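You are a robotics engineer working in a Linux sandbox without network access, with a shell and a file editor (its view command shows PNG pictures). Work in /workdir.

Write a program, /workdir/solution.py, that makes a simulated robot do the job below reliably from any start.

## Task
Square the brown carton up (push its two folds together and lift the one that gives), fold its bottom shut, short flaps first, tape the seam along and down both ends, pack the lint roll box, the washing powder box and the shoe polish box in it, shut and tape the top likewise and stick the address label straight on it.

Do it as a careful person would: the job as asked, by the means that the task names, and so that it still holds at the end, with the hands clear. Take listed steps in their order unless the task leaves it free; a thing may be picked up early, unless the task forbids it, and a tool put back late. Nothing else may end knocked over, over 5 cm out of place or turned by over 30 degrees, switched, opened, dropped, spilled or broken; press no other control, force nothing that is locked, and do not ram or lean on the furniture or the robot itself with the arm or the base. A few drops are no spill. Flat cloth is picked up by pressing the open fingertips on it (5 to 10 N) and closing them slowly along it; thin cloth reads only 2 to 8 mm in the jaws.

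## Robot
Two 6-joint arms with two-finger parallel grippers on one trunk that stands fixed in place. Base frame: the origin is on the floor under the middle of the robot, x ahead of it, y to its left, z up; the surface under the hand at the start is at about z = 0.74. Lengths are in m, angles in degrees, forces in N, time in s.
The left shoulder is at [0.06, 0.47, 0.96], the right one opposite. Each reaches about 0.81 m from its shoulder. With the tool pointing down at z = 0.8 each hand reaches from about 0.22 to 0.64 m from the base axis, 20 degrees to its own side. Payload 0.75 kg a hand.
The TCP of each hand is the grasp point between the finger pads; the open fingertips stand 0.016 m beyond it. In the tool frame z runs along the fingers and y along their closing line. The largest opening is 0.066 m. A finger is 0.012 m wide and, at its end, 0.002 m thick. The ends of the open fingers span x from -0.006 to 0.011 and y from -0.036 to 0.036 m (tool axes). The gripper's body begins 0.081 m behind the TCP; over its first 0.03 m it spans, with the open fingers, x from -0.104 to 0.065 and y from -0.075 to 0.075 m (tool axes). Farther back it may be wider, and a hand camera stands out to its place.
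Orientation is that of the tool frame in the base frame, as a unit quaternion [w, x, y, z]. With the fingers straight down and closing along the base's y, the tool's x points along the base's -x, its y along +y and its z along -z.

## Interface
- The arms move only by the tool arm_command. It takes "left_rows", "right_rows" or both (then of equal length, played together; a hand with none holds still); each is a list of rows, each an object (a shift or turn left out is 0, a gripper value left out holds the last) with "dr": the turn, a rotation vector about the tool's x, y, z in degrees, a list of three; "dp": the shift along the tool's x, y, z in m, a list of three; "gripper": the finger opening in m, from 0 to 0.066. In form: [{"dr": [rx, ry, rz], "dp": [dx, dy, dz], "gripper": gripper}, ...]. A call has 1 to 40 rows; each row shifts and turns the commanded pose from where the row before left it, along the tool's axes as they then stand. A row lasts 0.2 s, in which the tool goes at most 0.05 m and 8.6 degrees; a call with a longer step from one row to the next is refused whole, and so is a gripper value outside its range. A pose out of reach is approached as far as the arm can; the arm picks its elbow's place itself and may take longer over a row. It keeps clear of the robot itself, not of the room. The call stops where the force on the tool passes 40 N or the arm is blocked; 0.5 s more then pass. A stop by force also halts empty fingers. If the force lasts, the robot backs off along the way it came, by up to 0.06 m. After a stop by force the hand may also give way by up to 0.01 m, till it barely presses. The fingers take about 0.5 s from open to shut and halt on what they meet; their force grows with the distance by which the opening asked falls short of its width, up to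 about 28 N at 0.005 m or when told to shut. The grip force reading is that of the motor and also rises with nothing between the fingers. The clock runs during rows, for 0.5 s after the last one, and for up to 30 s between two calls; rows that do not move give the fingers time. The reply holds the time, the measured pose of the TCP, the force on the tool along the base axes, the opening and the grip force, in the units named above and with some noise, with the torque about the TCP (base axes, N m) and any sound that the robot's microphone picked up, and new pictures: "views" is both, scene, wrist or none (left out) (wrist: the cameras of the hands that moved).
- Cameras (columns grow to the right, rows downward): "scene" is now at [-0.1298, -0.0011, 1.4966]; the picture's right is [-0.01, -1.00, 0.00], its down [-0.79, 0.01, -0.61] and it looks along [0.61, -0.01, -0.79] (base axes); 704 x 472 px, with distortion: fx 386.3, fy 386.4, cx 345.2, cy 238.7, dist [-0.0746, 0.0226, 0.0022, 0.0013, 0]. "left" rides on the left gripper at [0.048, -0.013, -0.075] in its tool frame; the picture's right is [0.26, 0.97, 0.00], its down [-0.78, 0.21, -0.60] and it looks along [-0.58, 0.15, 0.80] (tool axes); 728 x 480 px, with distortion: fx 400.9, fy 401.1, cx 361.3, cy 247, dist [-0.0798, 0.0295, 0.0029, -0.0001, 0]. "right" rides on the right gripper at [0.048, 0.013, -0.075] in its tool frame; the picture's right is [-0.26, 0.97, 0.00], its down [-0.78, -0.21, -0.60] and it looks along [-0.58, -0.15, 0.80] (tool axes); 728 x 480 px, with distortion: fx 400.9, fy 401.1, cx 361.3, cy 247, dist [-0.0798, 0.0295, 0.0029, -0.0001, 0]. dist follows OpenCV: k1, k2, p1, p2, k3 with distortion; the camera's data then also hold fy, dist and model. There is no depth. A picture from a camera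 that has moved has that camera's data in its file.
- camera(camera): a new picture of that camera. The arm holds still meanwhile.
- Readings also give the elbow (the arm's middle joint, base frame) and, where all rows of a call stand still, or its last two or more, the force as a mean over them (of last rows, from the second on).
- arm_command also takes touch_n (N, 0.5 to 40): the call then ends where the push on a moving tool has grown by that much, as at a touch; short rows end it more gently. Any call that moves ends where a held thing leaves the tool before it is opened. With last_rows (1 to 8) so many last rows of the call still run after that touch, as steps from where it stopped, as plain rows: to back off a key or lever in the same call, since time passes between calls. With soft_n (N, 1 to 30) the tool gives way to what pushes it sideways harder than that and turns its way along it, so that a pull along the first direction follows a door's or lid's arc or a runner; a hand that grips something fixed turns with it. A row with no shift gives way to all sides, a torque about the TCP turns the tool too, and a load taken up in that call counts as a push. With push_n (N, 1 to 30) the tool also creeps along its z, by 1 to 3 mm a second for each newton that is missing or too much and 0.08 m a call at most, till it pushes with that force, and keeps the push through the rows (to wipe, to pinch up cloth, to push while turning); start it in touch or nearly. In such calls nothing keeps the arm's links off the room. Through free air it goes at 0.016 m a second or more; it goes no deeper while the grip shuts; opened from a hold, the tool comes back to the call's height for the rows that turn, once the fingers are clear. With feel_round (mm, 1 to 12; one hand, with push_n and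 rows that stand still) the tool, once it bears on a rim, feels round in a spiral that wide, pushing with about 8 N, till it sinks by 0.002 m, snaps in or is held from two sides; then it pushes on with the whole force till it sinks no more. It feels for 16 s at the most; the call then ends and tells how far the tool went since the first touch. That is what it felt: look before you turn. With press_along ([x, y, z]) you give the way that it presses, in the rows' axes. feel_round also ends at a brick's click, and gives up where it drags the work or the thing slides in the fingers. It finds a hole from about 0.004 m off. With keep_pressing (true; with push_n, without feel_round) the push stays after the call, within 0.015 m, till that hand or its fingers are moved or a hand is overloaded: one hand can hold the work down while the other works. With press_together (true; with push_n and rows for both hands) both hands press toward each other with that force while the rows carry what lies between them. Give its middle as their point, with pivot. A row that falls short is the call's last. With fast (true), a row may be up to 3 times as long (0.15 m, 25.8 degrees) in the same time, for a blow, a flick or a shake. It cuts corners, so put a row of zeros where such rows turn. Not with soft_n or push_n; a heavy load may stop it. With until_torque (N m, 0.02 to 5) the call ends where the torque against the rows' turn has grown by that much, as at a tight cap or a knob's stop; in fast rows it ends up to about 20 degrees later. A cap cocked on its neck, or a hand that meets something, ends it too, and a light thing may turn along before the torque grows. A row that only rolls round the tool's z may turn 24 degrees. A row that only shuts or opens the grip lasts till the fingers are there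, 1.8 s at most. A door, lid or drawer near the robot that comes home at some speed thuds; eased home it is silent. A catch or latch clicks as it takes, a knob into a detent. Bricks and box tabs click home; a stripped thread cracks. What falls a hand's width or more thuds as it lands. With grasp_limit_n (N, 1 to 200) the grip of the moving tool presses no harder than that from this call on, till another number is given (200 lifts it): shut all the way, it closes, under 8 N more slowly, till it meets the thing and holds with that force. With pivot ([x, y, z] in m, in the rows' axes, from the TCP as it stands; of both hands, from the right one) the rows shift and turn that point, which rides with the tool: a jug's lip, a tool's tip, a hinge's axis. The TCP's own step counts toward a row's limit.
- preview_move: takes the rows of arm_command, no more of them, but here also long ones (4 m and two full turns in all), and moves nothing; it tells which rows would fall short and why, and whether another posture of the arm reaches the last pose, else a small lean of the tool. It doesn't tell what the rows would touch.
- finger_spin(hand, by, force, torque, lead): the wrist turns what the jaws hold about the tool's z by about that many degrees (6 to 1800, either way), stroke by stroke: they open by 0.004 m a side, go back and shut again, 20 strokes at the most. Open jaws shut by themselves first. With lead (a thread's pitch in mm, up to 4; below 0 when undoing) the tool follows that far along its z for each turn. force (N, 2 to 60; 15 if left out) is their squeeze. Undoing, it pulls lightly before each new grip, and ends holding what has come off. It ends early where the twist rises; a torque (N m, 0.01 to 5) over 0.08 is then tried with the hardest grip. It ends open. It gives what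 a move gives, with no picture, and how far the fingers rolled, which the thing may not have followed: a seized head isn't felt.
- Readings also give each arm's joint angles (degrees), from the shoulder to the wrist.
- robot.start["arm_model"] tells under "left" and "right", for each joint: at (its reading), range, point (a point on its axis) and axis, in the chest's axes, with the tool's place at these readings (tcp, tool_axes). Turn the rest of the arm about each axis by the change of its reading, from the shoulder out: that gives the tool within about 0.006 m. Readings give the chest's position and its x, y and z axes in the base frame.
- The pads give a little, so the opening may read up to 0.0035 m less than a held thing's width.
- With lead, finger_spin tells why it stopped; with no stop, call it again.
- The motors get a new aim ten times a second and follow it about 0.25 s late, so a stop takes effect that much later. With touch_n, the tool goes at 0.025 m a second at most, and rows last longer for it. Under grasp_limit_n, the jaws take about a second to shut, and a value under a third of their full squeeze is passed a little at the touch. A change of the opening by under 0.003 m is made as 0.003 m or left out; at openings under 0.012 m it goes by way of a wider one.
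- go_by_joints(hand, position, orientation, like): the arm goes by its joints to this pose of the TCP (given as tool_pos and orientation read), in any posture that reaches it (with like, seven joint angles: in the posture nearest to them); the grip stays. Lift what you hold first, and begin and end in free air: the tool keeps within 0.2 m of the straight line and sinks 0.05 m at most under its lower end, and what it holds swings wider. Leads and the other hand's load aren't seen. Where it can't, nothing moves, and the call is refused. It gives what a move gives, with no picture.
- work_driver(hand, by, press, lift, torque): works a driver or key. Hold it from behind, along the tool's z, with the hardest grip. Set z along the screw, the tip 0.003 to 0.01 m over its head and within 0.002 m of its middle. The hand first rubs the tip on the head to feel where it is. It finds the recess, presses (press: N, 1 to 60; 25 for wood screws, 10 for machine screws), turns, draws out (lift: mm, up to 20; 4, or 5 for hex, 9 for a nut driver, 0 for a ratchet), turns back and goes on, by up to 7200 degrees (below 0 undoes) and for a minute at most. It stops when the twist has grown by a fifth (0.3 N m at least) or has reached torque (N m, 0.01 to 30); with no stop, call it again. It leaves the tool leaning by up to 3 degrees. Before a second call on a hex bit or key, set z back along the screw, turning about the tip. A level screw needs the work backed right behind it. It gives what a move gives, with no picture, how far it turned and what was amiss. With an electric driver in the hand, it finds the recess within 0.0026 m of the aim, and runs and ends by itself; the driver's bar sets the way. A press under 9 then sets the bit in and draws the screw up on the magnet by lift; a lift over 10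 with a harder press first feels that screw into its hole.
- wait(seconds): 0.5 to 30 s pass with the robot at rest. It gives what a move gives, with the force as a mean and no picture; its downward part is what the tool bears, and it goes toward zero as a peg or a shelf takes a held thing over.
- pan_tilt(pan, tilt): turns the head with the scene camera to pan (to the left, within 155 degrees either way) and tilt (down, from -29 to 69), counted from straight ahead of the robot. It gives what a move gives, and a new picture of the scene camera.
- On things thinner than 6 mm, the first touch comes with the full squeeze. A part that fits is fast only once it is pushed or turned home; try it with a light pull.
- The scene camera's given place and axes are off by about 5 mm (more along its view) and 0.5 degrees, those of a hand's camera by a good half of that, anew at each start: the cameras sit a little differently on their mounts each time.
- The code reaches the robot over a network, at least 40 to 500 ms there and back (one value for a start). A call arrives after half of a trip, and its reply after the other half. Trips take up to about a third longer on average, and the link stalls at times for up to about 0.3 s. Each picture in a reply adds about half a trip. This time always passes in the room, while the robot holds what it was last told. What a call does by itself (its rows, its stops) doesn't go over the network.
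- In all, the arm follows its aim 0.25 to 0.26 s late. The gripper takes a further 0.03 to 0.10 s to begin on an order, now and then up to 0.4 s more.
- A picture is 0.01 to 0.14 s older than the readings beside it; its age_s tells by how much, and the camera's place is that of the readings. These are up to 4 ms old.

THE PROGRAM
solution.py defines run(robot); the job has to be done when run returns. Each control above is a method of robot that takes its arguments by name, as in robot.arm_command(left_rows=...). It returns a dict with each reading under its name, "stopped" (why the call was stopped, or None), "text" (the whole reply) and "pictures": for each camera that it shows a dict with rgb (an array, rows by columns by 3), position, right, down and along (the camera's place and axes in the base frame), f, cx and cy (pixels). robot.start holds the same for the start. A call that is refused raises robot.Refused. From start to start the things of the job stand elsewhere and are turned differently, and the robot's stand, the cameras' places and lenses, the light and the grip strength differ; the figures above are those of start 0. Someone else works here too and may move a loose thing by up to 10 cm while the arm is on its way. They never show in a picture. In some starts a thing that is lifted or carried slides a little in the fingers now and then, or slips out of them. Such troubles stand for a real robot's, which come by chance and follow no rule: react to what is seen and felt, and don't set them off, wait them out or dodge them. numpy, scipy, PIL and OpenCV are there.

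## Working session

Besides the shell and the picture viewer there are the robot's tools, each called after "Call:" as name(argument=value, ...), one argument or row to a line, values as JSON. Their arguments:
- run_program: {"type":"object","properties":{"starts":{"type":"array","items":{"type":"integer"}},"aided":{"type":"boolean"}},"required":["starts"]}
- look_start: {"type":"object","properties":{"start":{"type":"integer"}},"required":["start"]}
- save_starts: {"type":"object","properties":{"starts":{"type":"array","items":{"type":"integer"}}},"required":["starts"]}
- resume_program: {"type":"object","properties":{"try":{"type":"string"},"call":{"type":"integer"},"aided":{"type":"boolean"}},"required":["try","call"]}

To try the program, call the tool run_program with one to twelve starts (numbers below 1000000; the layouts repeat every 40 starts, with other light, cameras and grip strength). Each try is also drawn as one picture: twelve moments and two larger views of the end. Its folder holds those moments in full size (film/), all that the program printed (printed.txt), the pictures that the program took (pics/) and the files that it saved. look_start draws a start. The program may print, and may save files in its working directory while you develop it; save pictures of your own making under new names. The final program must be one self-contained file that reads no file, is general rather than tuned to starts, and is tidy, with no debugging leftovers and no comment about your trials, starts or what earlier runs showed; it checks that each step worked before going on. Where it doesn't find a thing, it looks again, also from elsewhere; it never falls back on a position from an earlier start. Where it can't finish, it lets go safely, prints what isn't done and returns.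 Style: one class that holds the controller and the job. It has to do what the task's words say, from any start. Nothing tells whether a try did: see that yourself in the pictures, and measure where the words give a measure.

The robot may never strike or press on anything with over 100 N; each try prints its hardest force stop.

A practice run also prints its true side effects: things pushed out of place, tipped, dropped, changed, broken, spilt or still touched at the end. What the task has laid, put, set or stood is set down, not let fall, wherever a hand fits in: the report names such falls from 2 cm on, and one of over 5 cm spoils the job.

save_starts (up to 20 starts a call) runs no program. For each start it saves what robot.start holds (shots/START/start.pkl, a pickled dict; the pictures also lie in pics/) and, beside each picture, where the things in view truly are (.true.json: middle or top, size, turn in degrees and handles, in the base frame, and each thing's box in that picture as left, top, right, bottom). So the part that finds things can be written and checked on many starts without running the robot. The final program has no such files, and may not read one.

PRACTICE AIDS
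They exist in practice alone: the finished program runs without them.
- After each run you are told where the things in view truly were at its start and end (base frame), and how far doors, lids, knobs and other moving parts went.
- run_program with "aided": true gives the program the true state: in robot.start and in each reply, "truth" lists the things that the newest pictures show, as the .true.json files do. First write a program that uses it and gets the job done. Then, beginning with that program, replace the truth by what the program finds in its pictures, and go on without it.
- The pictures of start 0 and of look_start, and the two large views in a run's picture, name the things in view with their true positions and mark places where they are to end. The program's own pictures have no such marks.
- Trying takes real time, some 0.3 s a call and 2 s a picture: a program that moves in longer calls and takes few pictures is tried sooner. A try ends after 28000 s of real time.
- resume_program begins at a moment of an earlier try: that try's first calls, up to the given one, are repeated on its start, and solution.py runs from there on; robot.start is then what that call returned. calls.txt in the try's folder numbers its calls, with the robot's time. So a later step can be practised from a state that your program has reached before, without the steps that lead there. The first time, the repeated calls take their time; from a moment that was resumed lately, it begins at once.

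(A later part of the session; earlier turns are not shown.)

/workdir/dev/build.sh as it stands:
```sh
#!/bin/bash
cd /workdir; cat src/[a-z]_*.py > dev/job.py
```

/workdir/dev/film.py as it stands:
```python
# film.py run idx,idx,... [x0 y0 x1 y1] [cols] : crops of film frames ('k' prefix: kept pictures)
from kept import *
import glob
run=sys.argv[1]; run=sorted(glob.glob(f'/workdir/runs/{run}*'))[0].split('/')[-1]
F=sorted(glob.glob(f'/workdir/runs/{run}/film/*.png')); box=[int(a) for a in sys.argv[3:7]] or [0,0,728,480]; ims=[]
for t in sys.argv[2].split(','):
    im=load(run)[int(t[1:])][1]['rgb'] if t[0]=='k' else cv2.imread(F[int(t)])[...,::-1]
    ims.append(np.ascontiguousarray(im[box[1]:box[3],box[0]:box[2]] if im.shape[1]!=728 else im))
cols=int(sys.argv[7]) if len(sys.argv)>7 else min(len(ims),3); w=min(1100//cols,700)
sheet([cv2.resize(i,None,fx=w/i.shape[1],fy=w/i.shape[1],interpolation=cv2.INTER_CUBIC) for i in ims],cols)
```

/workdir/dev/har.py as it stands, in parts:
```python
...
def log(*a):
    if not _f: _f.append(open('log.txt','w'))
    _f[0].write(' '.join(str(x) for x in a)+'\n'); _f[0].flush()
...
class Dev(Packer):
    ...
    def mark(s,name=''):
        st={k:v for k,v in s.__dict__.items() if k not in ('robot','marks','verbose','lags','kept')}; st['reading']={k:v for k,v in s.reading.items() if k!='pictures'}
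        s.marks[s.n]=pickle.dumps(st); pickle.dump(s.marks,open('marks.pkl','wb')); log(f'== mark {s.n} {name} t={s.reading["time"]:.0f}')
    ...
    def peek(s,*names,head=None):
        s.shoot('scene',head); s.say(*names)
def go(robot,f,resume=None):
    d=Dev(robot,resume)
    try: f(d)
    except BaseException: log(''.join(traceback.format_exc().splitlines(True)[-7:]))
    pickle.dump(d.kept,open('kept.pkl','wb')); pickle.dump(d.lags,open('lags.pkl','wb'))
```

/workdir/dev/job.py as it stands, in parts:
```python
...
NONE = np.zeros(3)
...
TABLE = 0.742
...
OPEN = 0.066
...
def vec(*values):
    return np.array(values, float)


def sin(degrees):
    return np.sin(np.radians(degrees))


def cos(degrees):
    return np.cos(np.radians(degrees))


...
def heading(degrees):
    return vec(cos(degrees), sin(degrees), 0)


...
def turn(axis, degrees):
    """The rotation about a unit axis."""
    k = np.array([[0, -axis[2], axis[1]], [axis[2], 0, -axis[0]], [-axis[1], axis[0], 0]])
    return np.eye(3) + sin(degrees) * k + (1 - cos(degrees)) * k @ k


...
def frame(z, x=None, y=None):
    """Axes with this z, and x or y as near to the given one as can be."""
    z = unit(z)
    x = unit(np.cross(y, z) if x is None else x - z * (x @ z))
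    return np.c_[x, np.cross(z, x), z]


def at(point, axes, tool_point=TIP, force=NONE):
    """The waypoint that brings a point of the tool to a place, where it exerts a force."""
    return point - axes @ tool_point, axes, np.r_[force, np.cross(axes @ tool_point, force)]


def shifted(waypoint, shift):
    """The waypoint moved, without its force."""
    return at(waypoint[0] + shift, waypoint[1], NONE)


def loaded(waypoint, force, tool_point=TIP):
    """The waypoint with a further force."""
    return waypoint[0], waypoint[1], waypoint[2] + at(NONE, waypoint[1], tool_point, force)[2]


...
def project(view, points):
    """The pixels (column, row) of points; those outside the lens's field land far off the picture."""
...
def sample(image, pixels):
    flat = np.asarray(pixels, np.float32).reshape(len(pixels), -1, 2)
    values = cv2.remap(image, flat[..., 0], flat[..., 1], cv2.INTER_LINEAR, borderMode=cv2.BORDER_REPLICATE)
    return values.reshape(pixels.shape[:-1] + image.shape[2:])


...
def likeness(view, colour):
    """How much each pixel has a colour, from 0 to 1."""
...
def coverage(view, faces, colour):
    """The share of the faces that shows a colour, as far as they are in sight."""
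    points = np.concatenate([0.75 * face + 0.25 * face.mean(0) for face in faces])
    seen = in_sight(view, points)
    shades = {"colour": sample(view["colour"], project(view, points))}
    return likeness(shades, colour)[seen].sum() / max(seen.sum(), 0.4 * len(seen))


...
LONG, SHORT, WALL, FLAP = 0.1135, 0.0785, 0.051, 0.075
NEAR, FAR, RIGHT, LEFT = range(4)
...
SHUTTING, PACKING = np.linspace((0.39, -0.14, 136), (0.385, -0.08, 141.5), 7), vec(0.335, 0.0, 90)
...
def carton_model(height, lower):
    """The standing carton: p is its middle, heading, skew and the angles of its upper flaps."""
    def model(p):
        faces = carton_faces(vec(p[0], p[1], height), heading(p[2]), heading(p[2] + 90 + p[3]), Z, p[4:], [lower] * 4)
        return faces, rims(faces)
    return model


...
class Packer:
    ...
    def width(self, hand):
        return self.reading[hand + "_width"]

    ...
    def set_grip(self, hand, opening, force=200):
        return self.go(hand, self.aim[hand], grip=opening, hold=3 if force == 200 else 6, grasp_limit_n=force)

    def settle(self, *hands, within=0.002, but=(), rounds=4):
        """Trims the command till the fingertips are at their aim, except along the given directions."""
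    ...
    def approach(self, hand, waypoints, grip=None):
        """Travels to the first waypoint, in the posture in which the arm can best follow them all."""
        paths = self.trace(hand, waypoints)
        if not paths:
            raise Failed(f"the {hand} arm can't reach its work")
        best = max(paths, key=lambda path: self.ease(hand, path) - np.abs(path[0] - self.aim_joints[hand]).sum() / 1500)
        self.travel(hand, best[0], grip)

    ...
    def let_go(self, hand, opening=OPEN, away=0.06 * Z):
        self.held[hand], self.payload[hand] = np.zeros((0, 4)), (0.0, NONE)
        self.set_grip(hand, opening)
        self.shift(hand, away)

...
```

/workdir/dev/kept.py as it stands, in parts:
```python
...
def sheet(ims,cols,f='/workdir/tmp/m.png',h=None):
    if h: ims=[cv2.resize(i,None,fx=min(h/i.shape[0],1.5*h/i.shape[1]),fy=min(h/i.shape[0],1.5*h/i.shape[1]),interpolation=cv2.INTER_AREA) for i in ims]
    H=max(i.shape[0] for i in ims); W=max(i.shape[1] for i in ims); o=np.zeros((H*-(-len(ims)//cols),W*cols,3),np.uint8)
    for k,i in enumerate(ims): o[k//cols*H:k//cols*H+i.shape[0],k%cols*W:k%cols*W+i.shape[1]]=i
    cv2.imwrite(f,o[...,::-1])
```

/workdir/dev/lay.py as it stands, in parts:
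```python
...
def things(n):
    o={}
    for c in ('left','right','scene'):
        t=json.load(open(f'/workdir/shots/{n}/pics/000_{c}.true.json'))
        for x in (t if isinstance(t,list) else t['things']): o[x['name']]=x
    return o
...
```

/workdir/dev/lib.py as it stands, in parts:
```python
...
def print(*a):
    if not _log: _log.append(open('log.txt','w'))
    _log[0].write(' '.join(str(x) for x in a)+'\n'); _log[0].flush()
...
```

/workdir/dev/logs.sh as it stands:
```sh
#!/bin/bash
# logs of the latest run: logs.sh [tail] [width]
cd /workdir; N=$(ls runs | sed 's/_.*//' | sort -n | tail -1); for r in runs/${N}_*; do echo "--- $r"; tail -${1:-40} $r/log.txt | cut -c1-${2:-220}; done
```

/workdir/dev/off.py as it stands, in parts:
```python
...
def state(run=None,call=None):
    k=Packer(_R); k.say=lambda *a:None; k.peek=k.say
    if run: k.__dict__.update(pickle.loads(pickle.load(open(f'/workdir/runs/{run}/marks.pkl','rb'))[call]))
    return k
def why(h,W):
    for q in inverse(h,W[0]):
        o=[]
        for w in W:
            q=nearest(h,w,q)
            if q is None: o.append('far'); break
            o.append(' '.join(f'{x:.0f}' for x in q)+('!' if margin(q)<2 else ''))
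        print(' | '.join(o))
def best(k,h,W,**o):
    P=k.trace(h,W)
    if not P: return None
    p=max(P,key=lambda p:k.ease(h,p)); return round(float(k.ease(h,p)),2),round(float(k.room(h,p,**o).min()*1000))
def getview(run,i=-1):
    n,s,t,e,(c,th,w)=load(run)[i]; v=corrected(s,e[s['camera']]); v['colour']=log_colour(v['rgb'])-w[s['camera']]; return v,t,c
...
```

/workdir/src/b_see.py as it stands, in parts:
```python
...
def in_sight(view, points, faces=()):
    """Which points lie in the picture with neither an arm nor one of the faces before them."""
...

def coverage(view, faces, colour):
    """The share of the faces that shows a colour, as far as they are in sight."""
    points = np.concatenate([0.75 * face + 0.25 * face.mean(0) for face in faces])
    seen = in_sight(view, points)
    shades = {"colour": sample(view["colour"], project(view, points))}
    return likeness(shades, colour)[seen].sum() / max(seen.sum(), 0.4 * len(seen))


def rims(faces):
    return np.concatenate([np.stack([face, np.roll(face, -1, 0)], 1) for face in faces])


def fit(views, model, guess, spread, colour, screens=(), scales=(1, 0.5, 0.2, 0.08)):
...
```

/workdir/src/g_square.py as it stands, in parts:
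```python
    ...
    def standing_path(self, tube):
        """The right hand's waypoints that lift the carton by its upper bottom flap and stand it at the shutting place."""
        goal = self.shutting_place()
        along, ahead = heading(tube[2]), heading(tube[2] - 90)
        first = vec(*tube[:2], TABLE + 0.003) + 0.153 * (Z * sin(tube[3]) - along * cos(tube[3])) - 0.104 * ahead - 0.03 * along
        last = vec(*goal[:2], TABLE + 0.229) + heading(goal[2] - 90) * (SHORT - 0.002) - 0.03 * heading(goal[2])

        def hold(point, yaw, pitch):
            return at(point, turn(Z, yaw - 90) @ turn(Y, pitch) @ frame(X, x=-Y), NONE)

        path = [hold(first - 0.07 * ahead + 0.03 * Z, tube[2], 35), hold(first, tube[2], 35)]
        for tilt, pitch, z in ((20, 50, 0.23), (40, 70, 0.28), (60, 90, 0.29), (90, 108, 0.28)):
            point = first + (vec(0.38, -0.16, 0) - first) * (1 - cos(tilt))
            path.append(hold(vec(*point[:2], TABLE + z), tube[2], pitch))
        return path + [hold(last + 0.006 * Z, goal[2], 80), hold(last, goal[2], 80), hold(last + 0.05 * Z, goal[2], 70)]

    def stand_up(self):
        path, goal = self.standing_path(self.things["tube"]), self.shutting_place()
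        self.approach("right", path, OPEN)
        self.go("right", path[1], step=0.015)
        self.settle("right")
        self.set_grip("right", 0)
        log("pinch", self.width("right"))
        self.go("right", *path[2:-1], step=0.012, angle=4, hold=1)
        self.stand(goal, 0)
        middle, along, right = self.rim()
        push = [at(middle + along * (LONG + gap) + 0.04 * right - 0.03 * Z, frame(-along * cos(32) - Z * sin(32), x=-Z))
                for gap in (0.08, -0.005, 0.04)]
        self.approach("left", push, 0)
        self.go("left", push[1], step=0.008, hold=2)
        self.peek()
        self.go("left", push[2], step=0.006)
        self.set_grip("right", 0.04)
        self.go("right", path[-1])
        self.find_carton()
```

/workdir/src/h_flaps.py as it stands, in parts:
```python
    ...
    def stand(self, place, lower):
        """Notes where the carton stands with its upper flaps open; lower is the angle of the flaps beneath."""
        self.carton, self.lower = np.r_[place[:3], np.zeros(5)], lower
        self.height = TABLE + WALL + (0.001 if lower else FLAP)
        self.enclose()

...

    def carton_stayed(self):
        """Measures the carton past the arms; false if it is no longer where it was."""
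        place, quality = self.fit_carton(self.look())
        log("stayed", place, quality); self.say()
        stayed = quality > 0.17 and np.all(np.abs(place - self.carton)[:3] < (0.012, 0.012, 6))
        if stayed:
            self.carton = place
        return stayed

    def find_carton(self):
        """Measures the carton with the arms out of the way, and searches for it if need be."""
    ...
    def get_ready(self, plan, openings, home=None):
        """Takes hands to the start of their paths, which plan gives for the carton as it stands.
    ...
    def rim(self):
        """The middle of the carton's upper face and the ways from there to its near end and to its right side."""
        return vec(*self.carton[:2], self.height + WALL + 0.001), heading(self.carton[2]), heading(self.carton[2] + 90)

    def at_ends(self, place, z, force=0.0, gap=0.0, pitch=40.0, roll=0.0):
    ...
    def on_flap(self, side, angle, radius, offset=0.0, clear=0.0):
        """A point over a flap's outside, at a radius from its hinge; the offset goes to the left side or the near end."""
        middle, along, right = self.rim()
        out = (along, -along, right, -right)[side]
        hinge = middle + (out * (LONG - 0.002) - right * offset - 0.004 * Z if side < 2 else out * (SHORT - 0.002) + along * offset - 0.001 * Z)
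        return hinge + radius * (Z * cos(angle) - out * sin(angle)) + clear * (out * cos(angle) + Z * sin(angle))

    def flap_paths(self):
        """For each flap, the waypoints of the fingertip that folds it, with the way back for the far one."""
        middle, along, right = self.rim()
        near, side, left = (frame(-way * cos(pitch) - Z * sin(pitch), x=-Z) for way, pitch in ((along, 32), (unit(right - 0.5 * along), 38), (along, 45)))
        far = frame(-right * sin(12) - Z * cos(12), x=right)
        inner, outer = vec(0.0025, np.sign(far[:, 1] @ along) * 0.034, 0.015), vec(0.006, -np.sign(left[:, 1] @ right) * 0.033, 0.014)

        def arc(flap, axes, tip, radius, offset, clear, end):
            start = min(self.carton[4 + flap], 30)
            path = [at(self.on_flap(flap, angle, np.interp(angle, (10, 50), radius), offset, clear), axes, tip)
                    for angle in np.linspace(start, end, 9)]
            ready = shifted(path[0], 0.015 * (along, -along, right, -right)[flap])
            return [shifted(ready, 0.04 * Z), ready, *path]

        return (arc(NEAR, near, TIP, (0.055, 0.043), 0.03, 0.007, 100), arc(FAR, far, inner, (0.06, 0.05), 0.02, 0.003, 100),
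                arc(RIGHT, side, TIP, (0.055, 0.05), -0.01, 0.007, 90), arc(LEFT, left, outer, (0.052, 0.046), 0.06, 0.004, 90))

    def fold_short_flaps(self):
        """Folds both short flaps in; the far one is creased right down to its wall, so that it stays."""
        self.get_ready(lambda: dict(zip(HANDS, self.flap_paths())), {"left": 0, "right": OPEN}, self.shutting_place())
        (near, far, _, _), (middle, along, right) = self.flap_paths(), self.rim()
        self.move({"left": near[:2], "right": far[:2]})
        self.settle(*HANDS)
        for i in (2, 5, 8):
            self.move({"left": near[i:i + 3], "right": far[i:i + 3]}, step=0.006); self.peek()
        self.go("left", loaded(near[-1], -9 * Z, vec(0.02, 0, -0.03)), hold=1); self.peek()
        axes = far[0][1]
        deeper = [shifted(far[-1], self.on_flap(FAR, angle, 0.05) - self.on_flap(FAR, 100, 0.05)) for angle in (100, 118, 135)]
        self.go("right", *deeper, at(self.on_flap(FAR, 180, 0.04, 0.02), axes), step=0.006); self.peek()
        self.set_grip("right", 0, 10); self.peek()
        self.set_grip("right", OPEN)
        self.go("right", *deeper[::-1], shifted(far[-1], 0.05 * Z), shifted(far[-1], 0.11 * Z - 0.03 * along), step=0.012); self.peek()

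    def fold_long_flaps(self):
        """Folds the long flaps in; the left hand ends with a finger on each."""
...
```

Call:
resume_program(
  try="080_start0",
  call=117,
  aided=true,
)

```text
start 0: the program ran to its end; ended at 336 s after 58 calls; force stops 0; side effects: none; picture: runs/081_start0/film.png
truly, at the start (base frame, m): brown carton middle [0.405, 0.005, 0.742], turned -90.0 degrees; lint roll box middle [0.595, 0.079, 0.763], turned 138.0 degrees; brown carton inside top [0.36, 0.005, 0.818], turned -90.0 degrees; washing powder box middle [0.629, -0.098, 0.76], turned 10.0 degrees; shoe polish box middle [0.6, -0.205, 0.758], turned -177.0 degrees; address label middle [0.55, 0.22, 0.815], turned -90.0 degrees; brown carton back bottom flap middle [0.316, -0.145, 0.751], turned to 0.0 degrees (shut 90.0, open 0.0); brown carton back wall middle [0.405, -0.145, 0.751], turned to 178.0 degrees (shut 90.0, open 0.0); brown carton left bottom flap middle [0.32, 0.04, 0.748], turned to 0.0 degrees (shut 90.0, open 0.0); brown carton front bottom flap middle [0.316, 0.005, 0.742], turned to 0.0 degrees (shut 90.0, open 0.0); brown carton back top flap middle [0.494, -0.145, 0.751], turned to 0.0 degrees (shut 90.0, open 0.0); brown carton left wall middle [0.405, 0.04, 0.748], turned to 2.0 degrees (shut 90.0, open 0.0); brown carton left top flap middle [0.49, 0.04, 0.748], turned to 0.0 degrees (shut 90.0, open 0.0); brown carton front top flap middle [0.494, 0.005, 0.742], turned to 0.0 degrees (shut 90.0, open 0.0); label feeder middle [0.576, 0.22, 0.777], turned -90.0 degrees; red tape gun middle [0.444, -0.403, 0.769], turned 5.0 degrees
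truly, at the end (base frame, m): brown carton middle [0.353, -0.192, 0.866], turned -44.0 degrees; lint roll box middle [0.595, 0.079, 0.763], turned 138.0 degrees; brown carton inside top [0.407, -0.137, 0.911], turned -44.0 degrees; shoe polish box middle [0.6, -0.205, 0.758], turned -177.0 degrees; address label middle [0.55, 0.22, 0.815], turned -90.0 degrees; brown carton front bottom flap middle [0.353, -0.192, 0.955], turned to 0.1 degrees (shut 90.0, open 0.0); red tape gun middle [0.444, -0.403, 0.769], turned 5.0 degrees; brown carton right bottom flap middle [0.485, -0.214, 0.951], turned to -1.1 degrees (shut 90.0, open 0.0); twin castor middle [0.555, 0.482, 0.784], turned -90.0 degrees; twin castor middle [0.555, 0.558, 0.784], turned -90.0 degrees; brown carton right wall middle [0.485, -0.213, 0.866], turned to 92.0 degrees (shut 90.0, open 0.0); twin castor middle [0.635, 0.482, 0.784], turned -90.0 degrees; twin castor middle [0.635, 0.558, 0.784], turned -90.0 degrees; castor block middle [0.595, 0.53, 0.753], turned -90.0 degrees
truly, parts that move: brown carton back bottom flap turns from 90 (shut) to 0 (open) degrees: 0 at the start, -8.1 to 9.2 on the way, 1.6 at the end; brown carton back wall turns from 90 (shut) to 0 (open) degrees: 178 at the start, 45 to 178 on the way, 88 at the end; brown carton left bottom flap turns from 90 (shut) to 0 (open) degrees: 0 at the start, 0 to 0 on the way, 0 at the end; brown carton front bottom flap turns from 90 (shut) to 0 (open) degrees: 0 at the start, 0 to 0.1 on the way, 0.1 at the end; brown carton back top flap turns from 90 (shut) to 0 (open) degrees: 0 at the start, 0 to 0.7 on the way, 0.7 at the end; brown carton left wall turns from 90 (shut) to 0 (open) degrees: 2 at the start, 2 to 135 on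 the way, 92 at the end; brown carton left top flap turns from 90 (shut) to 0 (open) degrees: 0 at the start, 0 to 0 on the way, 0 at the end; brown carton front top flap turns from 90 (shut) to 0 (open) degrees: 0 at the start, 0 to 1.4 on the way, 1.3 at the end
```

```bash
cd /workdir; dev/logs.sh
```

```text
--- runs/081_start0
pinch 0.016
#132 T KB=9 carton:[0.353, -0.192, 0.866] y-44 t90 lw=92
carton [  0.405  -0.135 136.498  -0.177  -0.044   0.16    0.519   1.197] 0.1815953332771432 0.1815953332771432
#144 T KB=9 carton:[0.353, -0.192, 0.866] y-44 t90 lw=92
== mark 144 stand t=252
stayed [  0.405  -0.134 136.51    0.738   0.862  -0.053  -0.059   1.497] 0.14642302442077354
#150 T carton:[0.353, -0.192, 0.866] y-44 t90 lw=92
carton [  0.405  -0.135 136.498  -0.177  -0.044   0.16    0.519   1.272] 0.17828041546393197 0.17828041546393197
#155 T carton:[0.353, -0.192, 0.866] y-44 t90 lw=92
stayed [  0.405  -0.134 136.67    0.446   0.587   0.152   0.308   1.343] 0.14220914363272003
#160 T carton:[0.353, -0.192, 0.866] y-44 t90 lw=92
carton [  0.405  -0.135 136.546   0.145   0.628   0.337   0.167   1.22 ] 0.18366940241184782 0.1851799400110037
#165 T carton:[0.353, -0.192, 0.866] y-44 t90 lw=92
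stayed [  0.405  -0.134 136.446   0.824   1.046  -0.21    0.199   1.482] 0.14966695710876227
#170 T carton:[0.353, -0.192, 0.866] y-44 t90 lw=92
carton [  0.405  -0.135 136.566   0.128   0.611   0.33    0.379   1.212] 0.18792016384705879 0.18792016384705879
#175 T carton:[0.353, -0.192, 0.866] y-44 t90 lw=92
    ~~~~~~~~~~~~~~~~~~^^
  File "/workdir/dev/job.py", line 1419, in fold_short_flaps
    self.get_ready(lambda: dict(zip(HANDS, self.flap_paths())), {"left": 0, "right": OPEN}, self.shutting_place())
    ~~~~~~~~~~~~~~^^^^^^^^^^^^^^^^^^^^^^^^^^^^^^^^^^^^^^^^^^^^^^^^^^^^^^^^^^^^^^^^^^^^^^^^^^^^^^^^^^^^^^^^^^^^^^^^
  File "/workdir/dev/job.py", line 1347, in get_ready
    raise Failed("the carton doesn't stay in its place")
job.Failed: the carton doesn't stay in its place
```

```bash
cd /workdir; cat > tmp/q.py <<'E'
import sys,time; sys.path.insert(0,'/workdir/dev')
from off import *
v,t,c=getview('081_start0',2); M=carton_model(.868,0)
p,q=fit([v],M,c,(0.02, 0.02, 10, 12, 15, 15, 15, 15),'card'); print(p,q,coverage(v,M(p)[0],'card'))
for f in M(p)[0]: print(sample(cv2.blur(v['colour'],(5,5)),project(v,f.mean(0)[None]))[0].round(2),end=' ')
L=(likeness(v,'card')*255).astype(np.uint8)
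sheet([v['rgb'][50:340,230:560],np.dstack([L]*3)[50:340,230:560]],2)
E
python tmp/q.py
```

```text
[  0.4049  -0.1342 136.5102   0.7378   0.8622  -0.0525  -0.059    1.4967] 0.23528935248729052 0.6223104567754836
[ 0.14  0.17 -0.88] [ 0.13  0.14 -0.87] [ 0.15  0.18 -0.89] [ 0.1   0.05 -0.62] [ 0.09  0.06 -0.51] [ 0.1   0.06 -0.33] [ 0.12  0.09 -0.36] [ 0.11  0.08 -0.32] [ 0.12  0.09 -0.46] [ 0.08  0.03 -0.42] [ 0.09  0.03 -0.35] [ 0.13  0.16 -0.9 ] 
```

View /workdir/tmp/m.png

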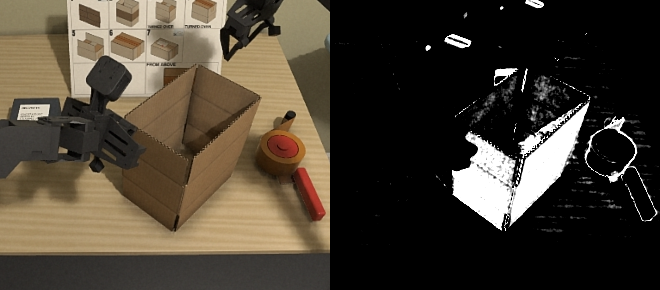

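```bash
cd /workdir; python - <<'E'
s=open('src/b_see.py').read()
i=s.index('def coverage('); j=s.index('def rims(')
s=s[:i]+'''def coverage(view, faces, colour):
    """The share of a thing's outside that shows its colour, as far as that is in sight."""
    faces = np.array(faces)
    centres, normals = faces.mean(1), np.cross(faces[:, 1] - faces[:, 0], faces[:, 2] - faces[:, 1])
    facing = ((centres - centres.mean(0)) * normals).sum(1) * ((view["place"] - centres) * normals).sum(1) > 0
    points = np.concatenate([(k * faces + (1 - k) * centres[:, None])[facing].reshape(-1, 3) for k in (0.3, 0.8)])
    seen = in_sight(view, points)
    shades = {"colour": sample(view["colour"], project(view, points))}
    return likeness(shades, colour)[seen].sum() / max(seen.sum(), 0.4 * len(seen))


'''+s[j:]
open('src/b_see.py','w').write(s)
s=open('src/g_square.py').read().replace('(0.08, -0.005, 0.04)','(0.08, 0.002, 0.04)'); open('src/g_square.py','w').write(s)
s=open('src/h_flaps.py').read().replace('quality > 0.17','quality > 0.14'); open('src/h_flaps.py','w').write(s)
E
dev/build.sh; python tmp/q.py | head -1; cat > solution.py <<'E'
import sys; sys.path.insert(0,'/workdir/dev')
from har import *
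def f(d):
    d.fold_short_flaps(); d.mark('short'); d.fold_long_flaps(); d.peek(); d.mark('long')
def run(robot): go(robot,f,('081_start0',144))
E
```

```text
[  0.4049  -0.1342 136.5102   0.7378   0.8622  -0.0525  -0.059    1.4967] 0.23528935248729052 0.8880059983995225
```

Call:
resume_program(
  try="081_start0",
  call=144,
  aided=true,
)

```text
start 0: the program ran to its end; ended at 318 s after 46 calls; force stops 1, the hardest at 40 N; side effects: post carton front bottom is still touched; picture: runs/082_start0/film.png
truly, at the start (base frame, m): brown carton middle [0.405, 0.005, 0.742], turned -90.0 degrees; lint roll box middle [0.595, 0.079, 0.763], turned 138.0 degrees; brown carton inside top [0.36, 0.005, 0.818], turned -90.0 degrees; washing powder box middle [0.629, -0.098, 0.76], turned 10.0 degrees; shoe polish box middle [0.6, -0.205, 0.758], turned -177.0 degrees; address label middle [0.55, 0.22, 0.815], turned -90.0 degrees; brown carton back bottom flap middle [0.316, -0.145, 0.751], turned to 0.0 degrees (shut 90.0, open 0.0); brown carton back wall middle [0.405, -0.145, 0.751], turned to 178.0 degrees (shut 90.0, open 0.0); brown carton left bottom flap middle [0.32, 0.04, 0.748], turned to 0.0 degrees (shut 90.0, open 0.0); brown carton front bottom flap middle [0.316, 0.005, 0.742], turned to 0.0 degrees (shut 90.0, open 0.0); brown carton back top flap middle [0.494, -0.145, 0.751], turned to 0.0 degrees (shut 90.0, open 0.0); brown carton left wall middle [0.405, 0.04, 0.748], turned to 2.0 degrees (shut 90.0, open 0.0); brown carton left top flap middle [0.49, 0.04, 0.748], turned to 0.0 degrees (shut 90.0, open 0.0); brown carton front top flap middle [0.494, 0.005, 0.742], turned to 0.0 degrees (shut 90.0, open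 0.0); label feeder middle [0.576, 0.22, 0.777], turned -90.0 degrees; red tape gun middle [0.444, -0.403, 0.769], turned 5.0 degrees
truly, at the end (base frame, m): brown carton middle [0.317, -0.072, 0.866], turned -6.0 degrees; lint roll box middle [0.595, 0.079, 0.763], turned 138.0 degrees; brown carton inside top [0.325, 0.004, 0.911], turned -6.0 degrees; washing powder box middle [0.629, -0.098, 0.76], turned 10.0 degrees; shoe polish box middle [0.6, -0.205, 0.758], turned -177.0 degrees; address label middle [0.55, 0.22, 0.815], turned -90.0 degrees; brown carton front bottom flap middle [0.317, -0.073, 0.955], turned to -1.4 degrees (shut 90.0, open 0.0); brown carton right bottom flap middle [0.448, -0.008, 0.947], turned to 27.9 degrees (shut 90.0, open 0.0); brown carton right wall middle [0.464, -0.017, 0.866], turned to 67.3 degrees (shut 90.0, open 0.0); brown carton left bottom flap middle [0.241, 0.008, 0.951], turned to -0.9 degrees (shut 90.0, open 0.0); brown carton back bottom flap middle [0.39, 0.074, 0.954], turned to -16.8 degrees (shut 90.0, open 0.0); brown carton back wall middle [0.389, 0.063, 0.866], turned to 112.7 degrees (shut 90.0, open 0.0); brown carton left wall middle [0.242, 0.008, 0.866], turned to 67.3 degrees (shut 90.0, open 0.0); brown carton front top flap middle [0.317, -0.072, 0.778], turned to 0.5 degrees (shut 90.0, open 0.0); brown carton right top flap middle [0.464, -0.017, 0.782], turned to -1.0 degrees (shut 90.0, open 0.0); brown carton left top flap middle [0.242, 0.008, 0.782], turned to 0.0 degrees (shut 90.0, open 0.0)
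truly, parts that move: brown carton back bottom flap turns from 90 (shut) to 0 (open) degrees: 0 at the start, -34.4 to 9.2 on the way, -16.8 at the end; brown carton back wall turns from 90 (shut) to 0 (open) degrees: 178 at the start, 87.8 to 178 on the way, 112.7 at the end; brown carton left bottom flap turns from 90 (shut) to 0 (open) degrees: 0 at the start, -0.9 to 11.1 on the way, -0.9 at the end; brown carton front bottom flap turns from 90 (shut) to 0 (open) degrees: 0 at the start, -7.7 to 0.1 on the way, -1.4 at the end; brown carton back top flap turns from 90 (shut) to 0 (open) degrees: 0 at the start, -0.7 to 10.8 on the way, 1.1 at the end; brown carton left wall turns from 90 (shut) to 0 (open) degrees: 2 at the start, 2 to 92.2 on the way, 67.3 at the end; brown carton left top flap turns from 90 (shut) to 0 (open) degrees: 0 at the start, 0 to 0 on the way, 0 at the end; brown carton front top flap turns from 90 (shut) to 0 (open) degrees: 0 at the start, -1.6 to 1.8 on the way, 0.5 at the end
```

```bash
cd /workdir; dev/logs.sh
```

```text
--- runs/082_start0
stayed [  0.405  -0.134 136.531   0.729   0.946   0.062   0.297   1.247] 0.2116869744129855
#150 T carton:[0.353, -0.192, 0.866] y-44 t90 lw=92
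#157 T carton:[0.349, -0.197, 0.866] y-43 t90 lB=8 lw=83 rB=13
#159 T KB=-12 carton:[0.334, -0.21, 0.866] y-31 t90 lB=6 lw=68 rB=32
#161 T KB=-32 carton:[0.336, -0.211, 0.866] y-30 t90 lB=9 lw=66 rB=57
#163 T KB=-34 carton:[0.337, -0.212, 0.866] y-30 t90 lB=9 lw=66 rB=58
#164 r [ 0.513 -0.187  0.946] e[-12  -8 -70] F[-3 -2  4] w0.065 q[ 30  23  80   5  58 -17] stopped in row 9 (right hand): the force on the tool passed its limit at 40 N (the readings are from after the stop); the command
#165 T KB=-34 KT=11 carton:[0.357, -0.218, 0.866] y-28 t90 lB=10 lw=71 rB=62
#167 T KB=-34 KT=9 carton:[0.353, -0.215, 0.868] y-28 t91 lB=10 lw=69 rB=48
#170 T KB=-31 carton:[0.328, -0.199, 0.866] y-32 t90 fB=-3 lB=11 lw=61 rB=33
== mark 170 short t=288
#177 T KB=-28 carton:[0.326, -0.138, 0.867] y-25 t90 fB=-8 lB=11 lw=36 rB=31
#179 T KB=-29 carton:[0.327, -0.13, 0.866] y-23 t90 fB=-8 lB=10 lw=32 rB=28
#183 T KB=-17 carton:[0.316, -0.065, 0.866] y-5 t90 lw=67 rB=28
#185 T KB=-17 carton:[0.316, -0.065, 0.866] y-5 t90 lw=67 rB=28
#187 T KB=-17 carton:[0.316, -0.069, 0.866] y-5 t88 lw=67 rB=28
#190 T KB=-17 carton:[0.317, -0.072, 0.866] y-6 t90 lw=67 rB=28
== mark 190 long t=317
```

```bash
cd /workdir; python dev/film.py 082 k0,k1,k2,k3 250 20 560 320 4
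```

```text
(no output)
```

View /workdir/tmp/m.png

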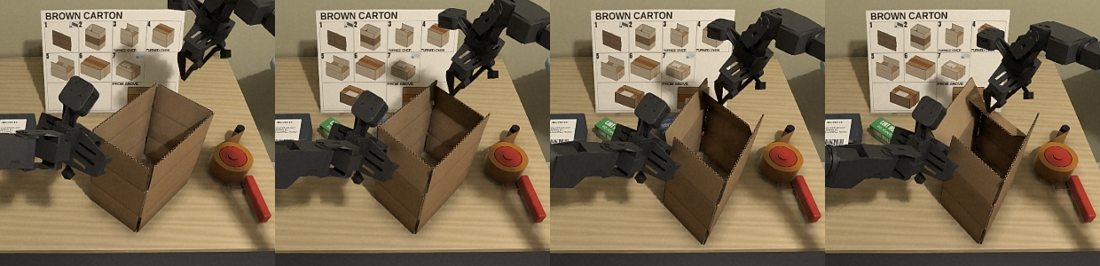

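```bash
cd /workdir; python - <<'E'
s=open('src/g_square.py').read()
i=s.index('        self.stand(goal, 0)\n')
s=s[:i]+'''        self.set_grip("right", 0.04)
        self.go("right", path[-1])
        self.stand(goal, 0)
        self.carton[3] = -15
        self.find_carton()
'''
s=s.replace('''        return path + [hold(last + 0.006 * Z, goal[2], 80), hold(last, goal[2], 80), hold(last + 0.05 * Z, goal[2], 70)]''','''        return path + [hold(last + 0.006 * Z, goal[2], 80), hold(last, goal[2], 80), hold(last + 0.055 * Z, goal[2], 70)]''')
open('src/g_square.py','w').write(s)
s=open('src/h_flaps.py').read()
i=s.index('    def fold_short_flaps('); j=s.index('        axes = far[0][1]')
s=s[:i]+'''    def steadying_path(self):
        """The right hand's way down onto the upright left flap."""
        right = self.rim()[2] @ turn(Z, self.carton[3])
        return [at(self.on_flap(LEFT, self.carton[4 + LEFT], 0.055, -0.03) + lift * Z,
                   frame(-right * cos(pitch) - Z * sin(pitch), x=np.cross(Z, right)), NONE) for lift, pitch in ((0.055, 70), (0, 82))]

    def fold_near_flap(self):
        """The right hand steadies the carton while the left one sets it square, folds the near flap in and bears on it."""
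        above, pinch = self.get_ready(lambda: {"left": self.flap_paths()[NEAR], "right": self.steadying_path()},
                                      {"left": 0, "right": 0.05})["right"]
        self.go("right", above, pinch)
        self.settle("right")
        self.set_grip("right", 0)
        log("pinch", self.width("right"))
        if self.carton[3] < -4:
            self.carton[:2] += SHORT * (heading(self.carton[2] + 90) - self.rim()[2])[:2]
            self.carton[3] = 0
            middle, along, right = self.rim()
            push = [at(middle + along * (LONG + gap) + 0.04 * right - 0.03 * Z, self.aim["left"][1]) for gap in (0.075, 0.002, 0.03)]
            self.go("left", shifted(self.aim["left"], 0.02 * along), push[0])
            self.go("left", push[1], step=0.008, hold=2); self.peek()
            self.go("left", push[2], step=0.008)
        self.carton_stayed(0.03)
        near = self.flap_paths()[NEAR]
        self.go("left", near[1])
        self.settle("left")
        for i in (2, 5, 8):
            self.go("left", *near[i:i + 3], step=0.006); self.peek()
        self.go("left", loaded(near[-1], -9 * Z, vec(0.02, 0, -0.03)), hold=1); self.peek()
        self.set_grip("right", OPEN)
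        self.go("right", above)

    def fold_far_flap(self):
        """Creases the far flap right down to its wall, so that it stays in."""
        self.carton[4 + NEAR] = 95
        self.carton_stayed(0.03)
        far, along = self.flap_paths()[FAR], self.rim()[1]
        self.approach("right", far)
        self.go("right", far[1])
        self.settle("right")
        for i in (2, 5, 8):
            self.go("right", *far[i:i + 3], step=0.006); self.peek()
'''+s[j:]
s=s.replace('heading(self.carton[2]), heading(self.carton[2] + 90)\n','heading(self.carton[2]), heading(self.carton[2] + 90 + self.carton[3])\n')
s=s.replace('def carton_stayed(self):','def carton_stayed(self, within=0.012):').replace('(0.012, 0.012, 6))','vec(1, 1, 500) * within)')
s=s.replace('''for way, pitch in ((along, 32), (unit''','''for way, pitch in ((along, 32), (unit''')
open('src/h_flaps.py','w').write(s)
E
dev/build.sh; cat > solution.py <<'E'
import sys; sys.path.insert(0,'/workdir/dev')
from har import *
def f(d):
    d.verbose=1; d.fold_near_flap(); d.mark('near'); d.fold_far_flap(); d.mark('short'); d.fold_long_flaps(); d.peek(); d.mark('long')
def run(robot): go(robot,f,('080_start0',130))
E
```

```text
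(no output)
```

Call:
resume_program(
  try="080_start0",
  call=130,
  aided=true,
)

```text
start 0: the program ran to its end; ended at 332 s after 69 calls; force stops 0; side effects: post carton left bottom is still touched; picture: runs/083_start0/film.png
truly, at the start (base frame, m): brown carton middle [0.405, 0.005, 0.742], turned -90.0 degrees; lint roll box middle [0.595, 0.079, 0.763], turned 138.0 degrees; brown carton inside top [0.36, 0.005, 0.818], turned -90.0 degrees; washing powder box middle [0.629, -0.098, 0.76], turned 10.0 degrees; shoe polish box middle [0.6, -0.205, 0.758], turned -177.0 degrees; address label middle [0.55, 0.22, 0.815], turned -90.0 degrees; brown carton back bottom flap middle [0.316, -0.145, 0.751], turned to 0.0 degrees (shut 90.0, open 0.0); brown carton back wall middle [0.405, -0.145, 0.751], turned to 178.0 degrees (shut 90.0, open 0.0); brown carton left bottom flap middle [0.32, 0.04, 0.748], turned to 0.0 degrees (shut 90.0, open 0.0); brown carton front bottom flap middle [0.316, 0.005, 0.742], turned to 0.0 degrees (shut 90.0, open 0.0); brown carton back top flap middle [0.494, -0.145, 0.751], turned to 0.0 degrees (shut 90.0, open 0.0); brown carton left wall middle [0.405, 0.04, 0.748], turned to 2.0 degrees (shut 90.0, open 0.0); brown carton left top flap middle [0.49, 0.04, 0.748], turned to 0.0 degrees (shut 90.0, open 0.0); brown carton front top flap middle [0.494, 0.005, 0.742], turned to 0.0 degrees (shut 90.0, open 0.0); label feeder middle [0.576, 0.22, 0.777], turned -90.0 degrees; red tape gun middle [0.444, -0.403, 0.769], turned 5.0 degrees
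truly, at the end (base frame, m): brown carton middle [0.351, -0.172, 0.867], turned -11.0 degrees; lint roll box middle [0.595, 0.079, 0.763], turned 138.0 degrees; washing powder box middle [0.629, -0.098, 0.76], turned 10.0 degrees; address label middle [0.55, 0.22, 0.815], turned -90.0 degrees; brown carton front bottom flap middle [0.351, -0.171, 0.956], turned to 1.5 degrees (shut 90.0, open 0.0); brown carton left bottom flap middle [0.304, -0.105, 0.951], turned to -2.2 degrees (shut 90.0, open 0.0); brown carton back bottom flap middle [0.476, -0.086, 0.956], turned to 1.8 degrees (shut 90.0, open 0.0); brown carton left wall middle [0.305, -0.106, 0.866], turned to 44.8 degrees (shut 90.0, open 0.0); brown carton back wall middle [0.477, -0.085, 0.867], turned to 135.2 degrees (shut 90.0, open 0.0); brown carton right bottom flap middle [0.523, -0.152, 0.952], turned to -1.4 degrees (shut 90.0, open 0.0); brown carton right wall middle [0.523, -0.151, 0.867], turned to 44.8 degrees (shut 90.0, open 0.0); brown carton left top flap middle [0.305, -0.107, 0.781], turned to -0.0 degrees (shut 90.0, open 0.0); brown carton front top flap middle [0.352, -0.171, 0.778], turned to 2.9 degrees (shut 90.0, open 0.0); brown carton back top flap middle [0.477, -0.083, 0.778], turned to -4.1 degrees (shut 90.0, open 0.0); brown carton right top flap middle [0.523, -0.152, 0.782], turned to 0.2 degrees (shut 90.0, open 0.0); red tape gun middle [0.444, -0.403, 0.769], turned 5.0 degrees
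truly, parts that move: brown carton back bottom flap turns from 90 (shut) to 0 (open) degrees: 0 at the start, -6.7 to 8.9 on the way, 1.8 at the end; brown carton back wall turns from 90 (shut) to 0 (open) degrees: 178 at the start, 54.4 to 178 on the way, 135.2 at the end; brown carton left bottom flap turns from 90 (shut) to 0 (open) degrees: 0 at the start, -2.2 to 0.8 on the way, -2.2 at the end; brown carton front bottom flap turns from 90 (shut) to 0 (open) degrees: 0 at the start, -1.5 to 3.3 on the way, 1.5 at the end; brown carton back top flap turns from 90 (shut) to 0 (open) degrees: 0 at the start, -4.1 to 2.9 on the way, -4.1 at the end; brown carton left wall turns from 90 (shut) to 0 (open) degrees: 2 at the start, 2 to 125.6 on the way, 44.8 at the end; brown carton left top flap turns from 90 (shut) to 0 (open) degrees: 0 at the start, 0 to 0 on the way, -0 at the end; brown carton front top flap turns from 90 (shut) to 0 (open) degrees: 0 at the start, -0.6 to 2.9 on the way, 2.9 at the end
```

```bash
cd /workdir; dev/logs.sh 100 | grep -B1 ' T \|stopp\|Fail' | grep -v '^--' | sed 's/ q\[.*\]//'
```

```text
stayed [  0.383  -0.108 135.727 -23.316  -0.51    1.173  -0.67    0.441] 0.20567618219773623
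#136 T carton:[0.312, -0.14, 0.866] y-44 t90 lw=67
#141 l [ 0.289 -0.082  0.89 ] e[2 0 0] F[-3  5  2] w0.000
#142 T KB=6 carton:[0.355, -0.187, 0.866] y-44 t90 lw=92
stayed [  0.407  -0.129 137.031   0.271   1.229  -0.449   0.667   6.659] 0.16403240833679888
#144 T KB=6 carton:[0.355, -0.187, 0.866] y-44 t90 lw=92
#149 l [ 0.348 -0.049  0.97 ] e[ 9  7 -6] F[-6  7  1] w0.000
#150 T KB=6 carton:[0.387, -0.212, 0.866] y-45 t90 lw=105
#151 l [ 0.358 -0.065  0.948] e[13  9 -6] F[-5  5  2] w0.000
#152 T KB=6 carton:[0.422, -0.226, 0.866] y-46 t90 lw=120
#153 l [ 0.364 -0.073  0.924] e[13 12 -8] F[-4  3  2] w0.000
#154 T KB=6 carton:[0.436, -0.229, 0.866] y-46 t90 lw=125
#155 l [ 0.365 -0.07   0.912] e[12  9  4] F[-3 -1  4] w0.000
#156 T KB=6 carton:[0.437, -0.229, 0.867] y-46 t90 lw=126
stayed [  0.404  -0.135 146.048   8.548 111.072  -1.485  -1.092  -6.891] 0.07497377038571958
#159 T carton:[0.415, -0.224, 0.866] y-36 t90 lw=93
#167 r [ 0.515 -0.202  0.978] e[-3  3 -9] F[8 4 2] w0.066
#168 T carton:[0.409, -0.22, 0.866] y-35 t90 lw=89
#169 r [ 0.501 -0.19   0.954] e[ -5   6 -12] F[9 4 2] w0.066
#170 T carton:[0.38, -0.206, 0.866] y-30 t90 lw=68 rB=4
#171 r [ 0.497 -0.185  0.922] e[ -6   6 -12] F[ 0 -2  2] w0.066
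#172 T carton:[0.368, -0.204, 0.866] y-24 t90 lw=61
#173 r [ 0.514 -0.191  0.908] e[-11   1 -32] F[ 2  0 19] w0.065
#174 T carton:[0.373, -0.213, 0.873] y-22 t88 lw=62
#175 r [ 0.518 -0.198  0.908] e[-15   8 -32] F[ 4 -1 18] w0.026
#176 T carton:[0.372, -0.218, 0.874] y-22 t88 fT=3 lw=67
#178 r [ 0.512 -0.203  1.032] e[  1   3 -12] F[-7 -4 -3] w0.066
#179 T carton:[0.365, -0.216, 0.866] y-20 t90 lw=66
#185 r [ 0.384 -0.171  0.958] e[-1  2  2] F[-3 -4  0] w0.000
#186 T carton:[0.353, -0.166, 0.867] y-7 t90 fB=3 lw=40
#187 r [ 0.396 -0.158  0.916] e[ 0  3 10] F[ 0 -1  3] w0.000
#188 T carton:[0.355, -0.156, 0.866] y0 t90 lw=34
#191 l [ 0.403 -0.056  0.994] e[  0   7 -20] F[-1 -1 10] w0.066
#192 T KB=4 carton:[0.355, -0.156, 0.866] y0 t90 lw=34
#193 l [ 0.382 -0.08   0.972] e[ -9  -2 -17] F[-2  9  5] w0.066
#194 T KB=3 carton:[0.355, -0.153, 0.866] y-2 t90 lw=38
#195 l [ 0.386 -0.091  0.968] e[-22  -2 -42] F[ 4  3 19] w0.066
#196 T KB=7 carton:[0.355, -0.154, 0.866] y-2 t90 lw=36 rB=-4
#198 r [ 0.362 -0.191  0.976] e[ 0 -1  0] F[ 4  3 -1] w0.000
#199 T KT=-4 carton:[0.351, -0.172, 0.867] y-11 t90 fT=3 lw=45
```

```bash
cd /workdir; grep '^#1[345][0-9] [lr]' runs/083_start0/log.txt | head -24 | cut -c1-120
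```

```text
#131 l [ 0.312 -0.004  1.007] e[ 39 516  75] F[-1  2  1] w0.000 q[ 71   7 107 -65  24  78]
#133 r [ 0.342 -0.52   1.077] e[ 1  0 -1] F[4 0 2] w0.050 q[-10 -20 105   0  85   0]
#134 r [ 0.479 -0.098  1.015] e[-130 -420   63] F[-5 -5 -2] w0.050 q[ 41  26  61   2  73 -94]
#137 r [ 0.477 -0.102  0.961] e[ 1  1 -2] F[-7 -6 -2] w0.050 q[ 41  36  52   1  83 -94]
#138 r [ 0.478 -0.1    0.96 ] e[ 0  0 -1] F[-6 -6  0] w0.050 q[ 42  37  51   1  84 -94]
#139 r [ 0.479 -0.1    0.959] e[0 0 0] F[-1  0  1] w0.003 q[ 42  37  51   0  84 -94]
#140 l [ 0.239 -0.029  0.89 ] e[-1 -2  0] F[-1  5  2] w0.000 q[  82   21  114 -100   32  124]
#141 l [ 0.289 -0.082  0.89 ] e[2 0 0] F[-3  5  2] w0.000 q[ 77  30  98 -93  27 112]
#143 l [ 0.272 -0.063  0.886] e[-2  0  3] F[ 1 -6 -3] w0.000 q[ 78  27 104 -97  29 117]
#145 l [ 0.331 -0.015  0.967] e[-1 -1  4] F[ 1 -4 -2] w0.000 q[ 69  14 107 -78  22  92]
#146 l [ 0.331 -0.016  0.967] e[ 0 -1  4] F[ 2 -1 -2] w0.000 q[ 69  14 107 -79  22  92]
#147 l [ 0.33  -0.015  0.969] e[ 0 -2  2] F[ 0 -1 -3] w0.000 q[ 69  14 107 -78  23  92]
#148 l [ 0.33  -0.016  0.971] e[0 0 0] F[ 1 -1 -2] w0.000 q[ 69  14 106 -78  23  92]
#149 l [ 0.348 -0.049  0.97 ] e[ 9  7 -6] F[-6  7  1] w0.000 q[ 68  20  98 -73  21  86]
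#151 l [ 0.358 -0.065  0.948] e[13  9 -6] F[-5  5  2] w0.000 q[ 67  24  95 -78  20  90]
#153 l [ 0.364 -0.073  0.924] e[13 12 -8] F[-4  3  2] w0.000 q[ 67  28  94 -88  19 100]
#155 l [ 0.365 -0.07   0.912] e[12  9  4] F[-3 -1  4] w0.000 q[ 67  29  94 -87  19 100]
#157 r [ 0.479 -0.1    0.959] e[0 0 0] F[ 0 -1  1] w0.065 q[ 42  37  51   0  84 -94]
#158 r [ 0.48  -0.096  1.011] e[ 0 -3  4] F[7 6 2] w0.065 q[ 41  27  60   2  73 -95]
```

```bash
cd /workdir; python dev/film.py 083 k3,k4 280 40 540 280 2
```

```text
(no output)
```

View /workdir/tmp/m.png

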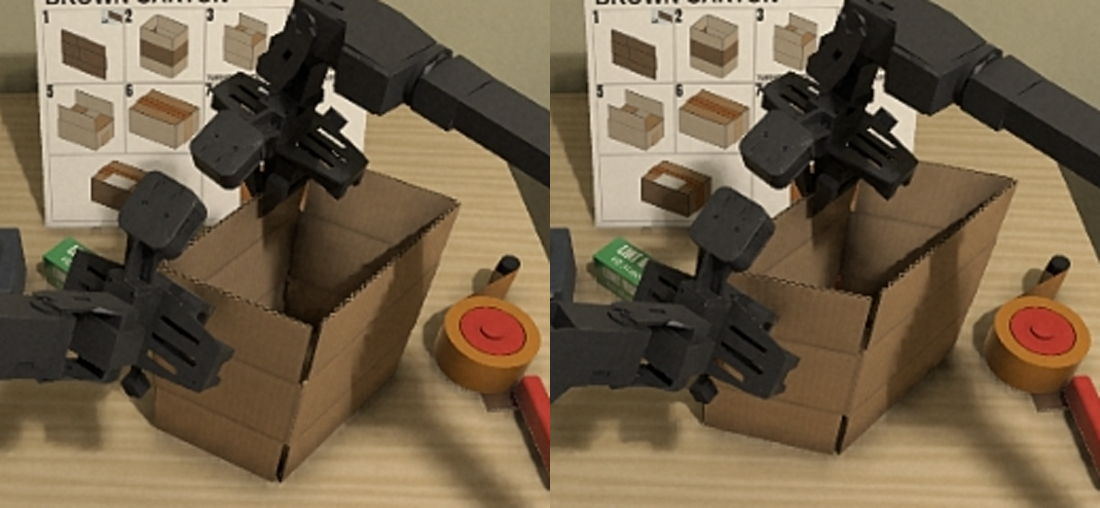

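```bash
cd /workdir; python - <<'E'
s=open('src/g_square.py').read()
i=s.index('        for tilt, pitch, z in ((20, 50'); j=s.index('    def stand_up(')
s=s[:i]+'''        for share, pitch, z in ((0.06, 50, 0.23), (0.23, 70, 0.28), (0.5, 90, 0.29), (0.85, 106, 0.28), (1, 116, 0.231)):
            point = first + (vec(0.395, -0.16, 0) - first) * share
            path.append(hold(vec(*point[:2], TABLE + z), tube[2] + (90 - tube[2]) * share, pitch))
        return path + [hold(last + 0.004 * Z, goal[2], 81), hold(last, goal[2], 81), hold(last + 0.055 * Z, goal[2], 70)]

'''+s[j:]
s=s.replace('''and stand it at the shutting place."""''','''and stand it at the shutting place.

        On landing, the hand bends that flap outward, out of the short flaps' way."""''')
open('src/g_square.py','w').write(s)
s=open('src/h_flaps.py').read()
i=s.index('    def steadying_path('); j=s.index('        near = self.flap_paths()[NEAR]\n')
s=s[:i]+'''    def pinching(self, flap, lean=12):
        """The way down onto an upright short flap, for a hand that leans toward the robot."""
        right = self.rim()[2]
        return [at(self.on_flap(flap, self.carton[4 + flap], 0.053) + lift * Z, frame(-right * sin(lean) - Z * cos(lean), x=right), NONE)
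                for lift in (0.06, 0)]

    def pinch(self, hand, path):
        self.go(hand, *path)
        self.settle(hand)
        self.set_grip(hand, 0)
        log("pinch", self.width(hand))

    def fold_near_flap(self):
        """The right hand holds the carton square by its far flap, while the left one folds the near flap in and bears on it."""
        paths = self.get_ready(lambda: {"left": [shifted(self.flap_paths()[NEAR][0], 0.02 * self.rim()[1]), *self.flap_paths()[NEAR]],
                                        "right": self.pinching(FAR)}, {"left": 0, "right": 0.05})
        self.pinch("right", paths["right"])
        for _ in range(4):
            skew = self.carton[3]
            if abs(skew) < 1.5:
                break
            self.go("right", at(self.aim["right"][0], turn(Z, -skew) @ self.aim["right"][1], NONE), angle=2, hold=1)
            self.carton[3] = 0
            self.carton_stayed(0.03)
'''+s[j:]
s=s.replace('''        self.set_grip("right", OPEN)
        self.go("right", above)
''','''        self.let_go("right", away=0.055 * Z)
''')
s=s.replace('''        self.approach("right", far)
        self.go("right", far[1])''','''        self.go("right", *far[:2])''')
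open('src/h_flaps.py','w').write(s)
E
dev/build.sh; cat > tmp/q.py <<'E'
import sys; sys.path.insert(0,'/workdir/dev')
from off import *
k=state('077_start0',112)
for g in (0,6):
    k.shutting_place=lambda:SHUTTING[g]; W=k.standing_path(k.things['tube']); print(best(k,'right',W,ignore=['carton'])); 
why('right',W)
E
python tmp/q.py; cat > solution.py <<'E'
import sys; sys.path.insert(0,'/workdir/dev')
from har import *
def f(d):
    d.stand_up(); d.mark('stand'); d.verbose=1; d.fold_near_flap(); d.mark('near'); d.fold_far_flap(); d.mark('short'); d.fold_long_flaps(); d.peek(); d.mark('long')
def run(robot): go(robot,f,('080_start0',117))
E
cat > dev/t.sh <<'E'
#!/bin/bash
/workdir/dev/logs.sh ${1:-150} | grep -B1 ' T \|stopp\|Fail\|== mark\|heard' | grep -v '^--$' | sed 's/ q\[[^]]*\]//; s/  */ /g'
E
chmod +x dev/t.sh
```

```text
(1.0, 53)
(0.58, 53)
88 8 126 -64 65 38 | 75 14 125 -74 56 39 | 69 2 114 -46 57 3 | 58 3 96 -18 71 -28 | 47 13 78 0 89 -43 | 40 27 61 10 105 -49 | 36 36 57 16 108 -52 | 47 46 34 1 90 -94 | 47 46 36 1 89 -94 | 47 35 47 2 78 -95
88 8 126 116 -65 -142 | 75 14 125 106 -56 -141 | 69 2 114 134 -57 -177! | 58 3 96 162 -71 -208! | 47 13 78 180 -89 -223! | 40 27 61 190 -105 -229! | 36 36 57 196 -108 -232! | 47 46 34 181 -90 -274! | 47 46 36 181 -89 -274! | 47 35 47 182 -78 -275!
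```

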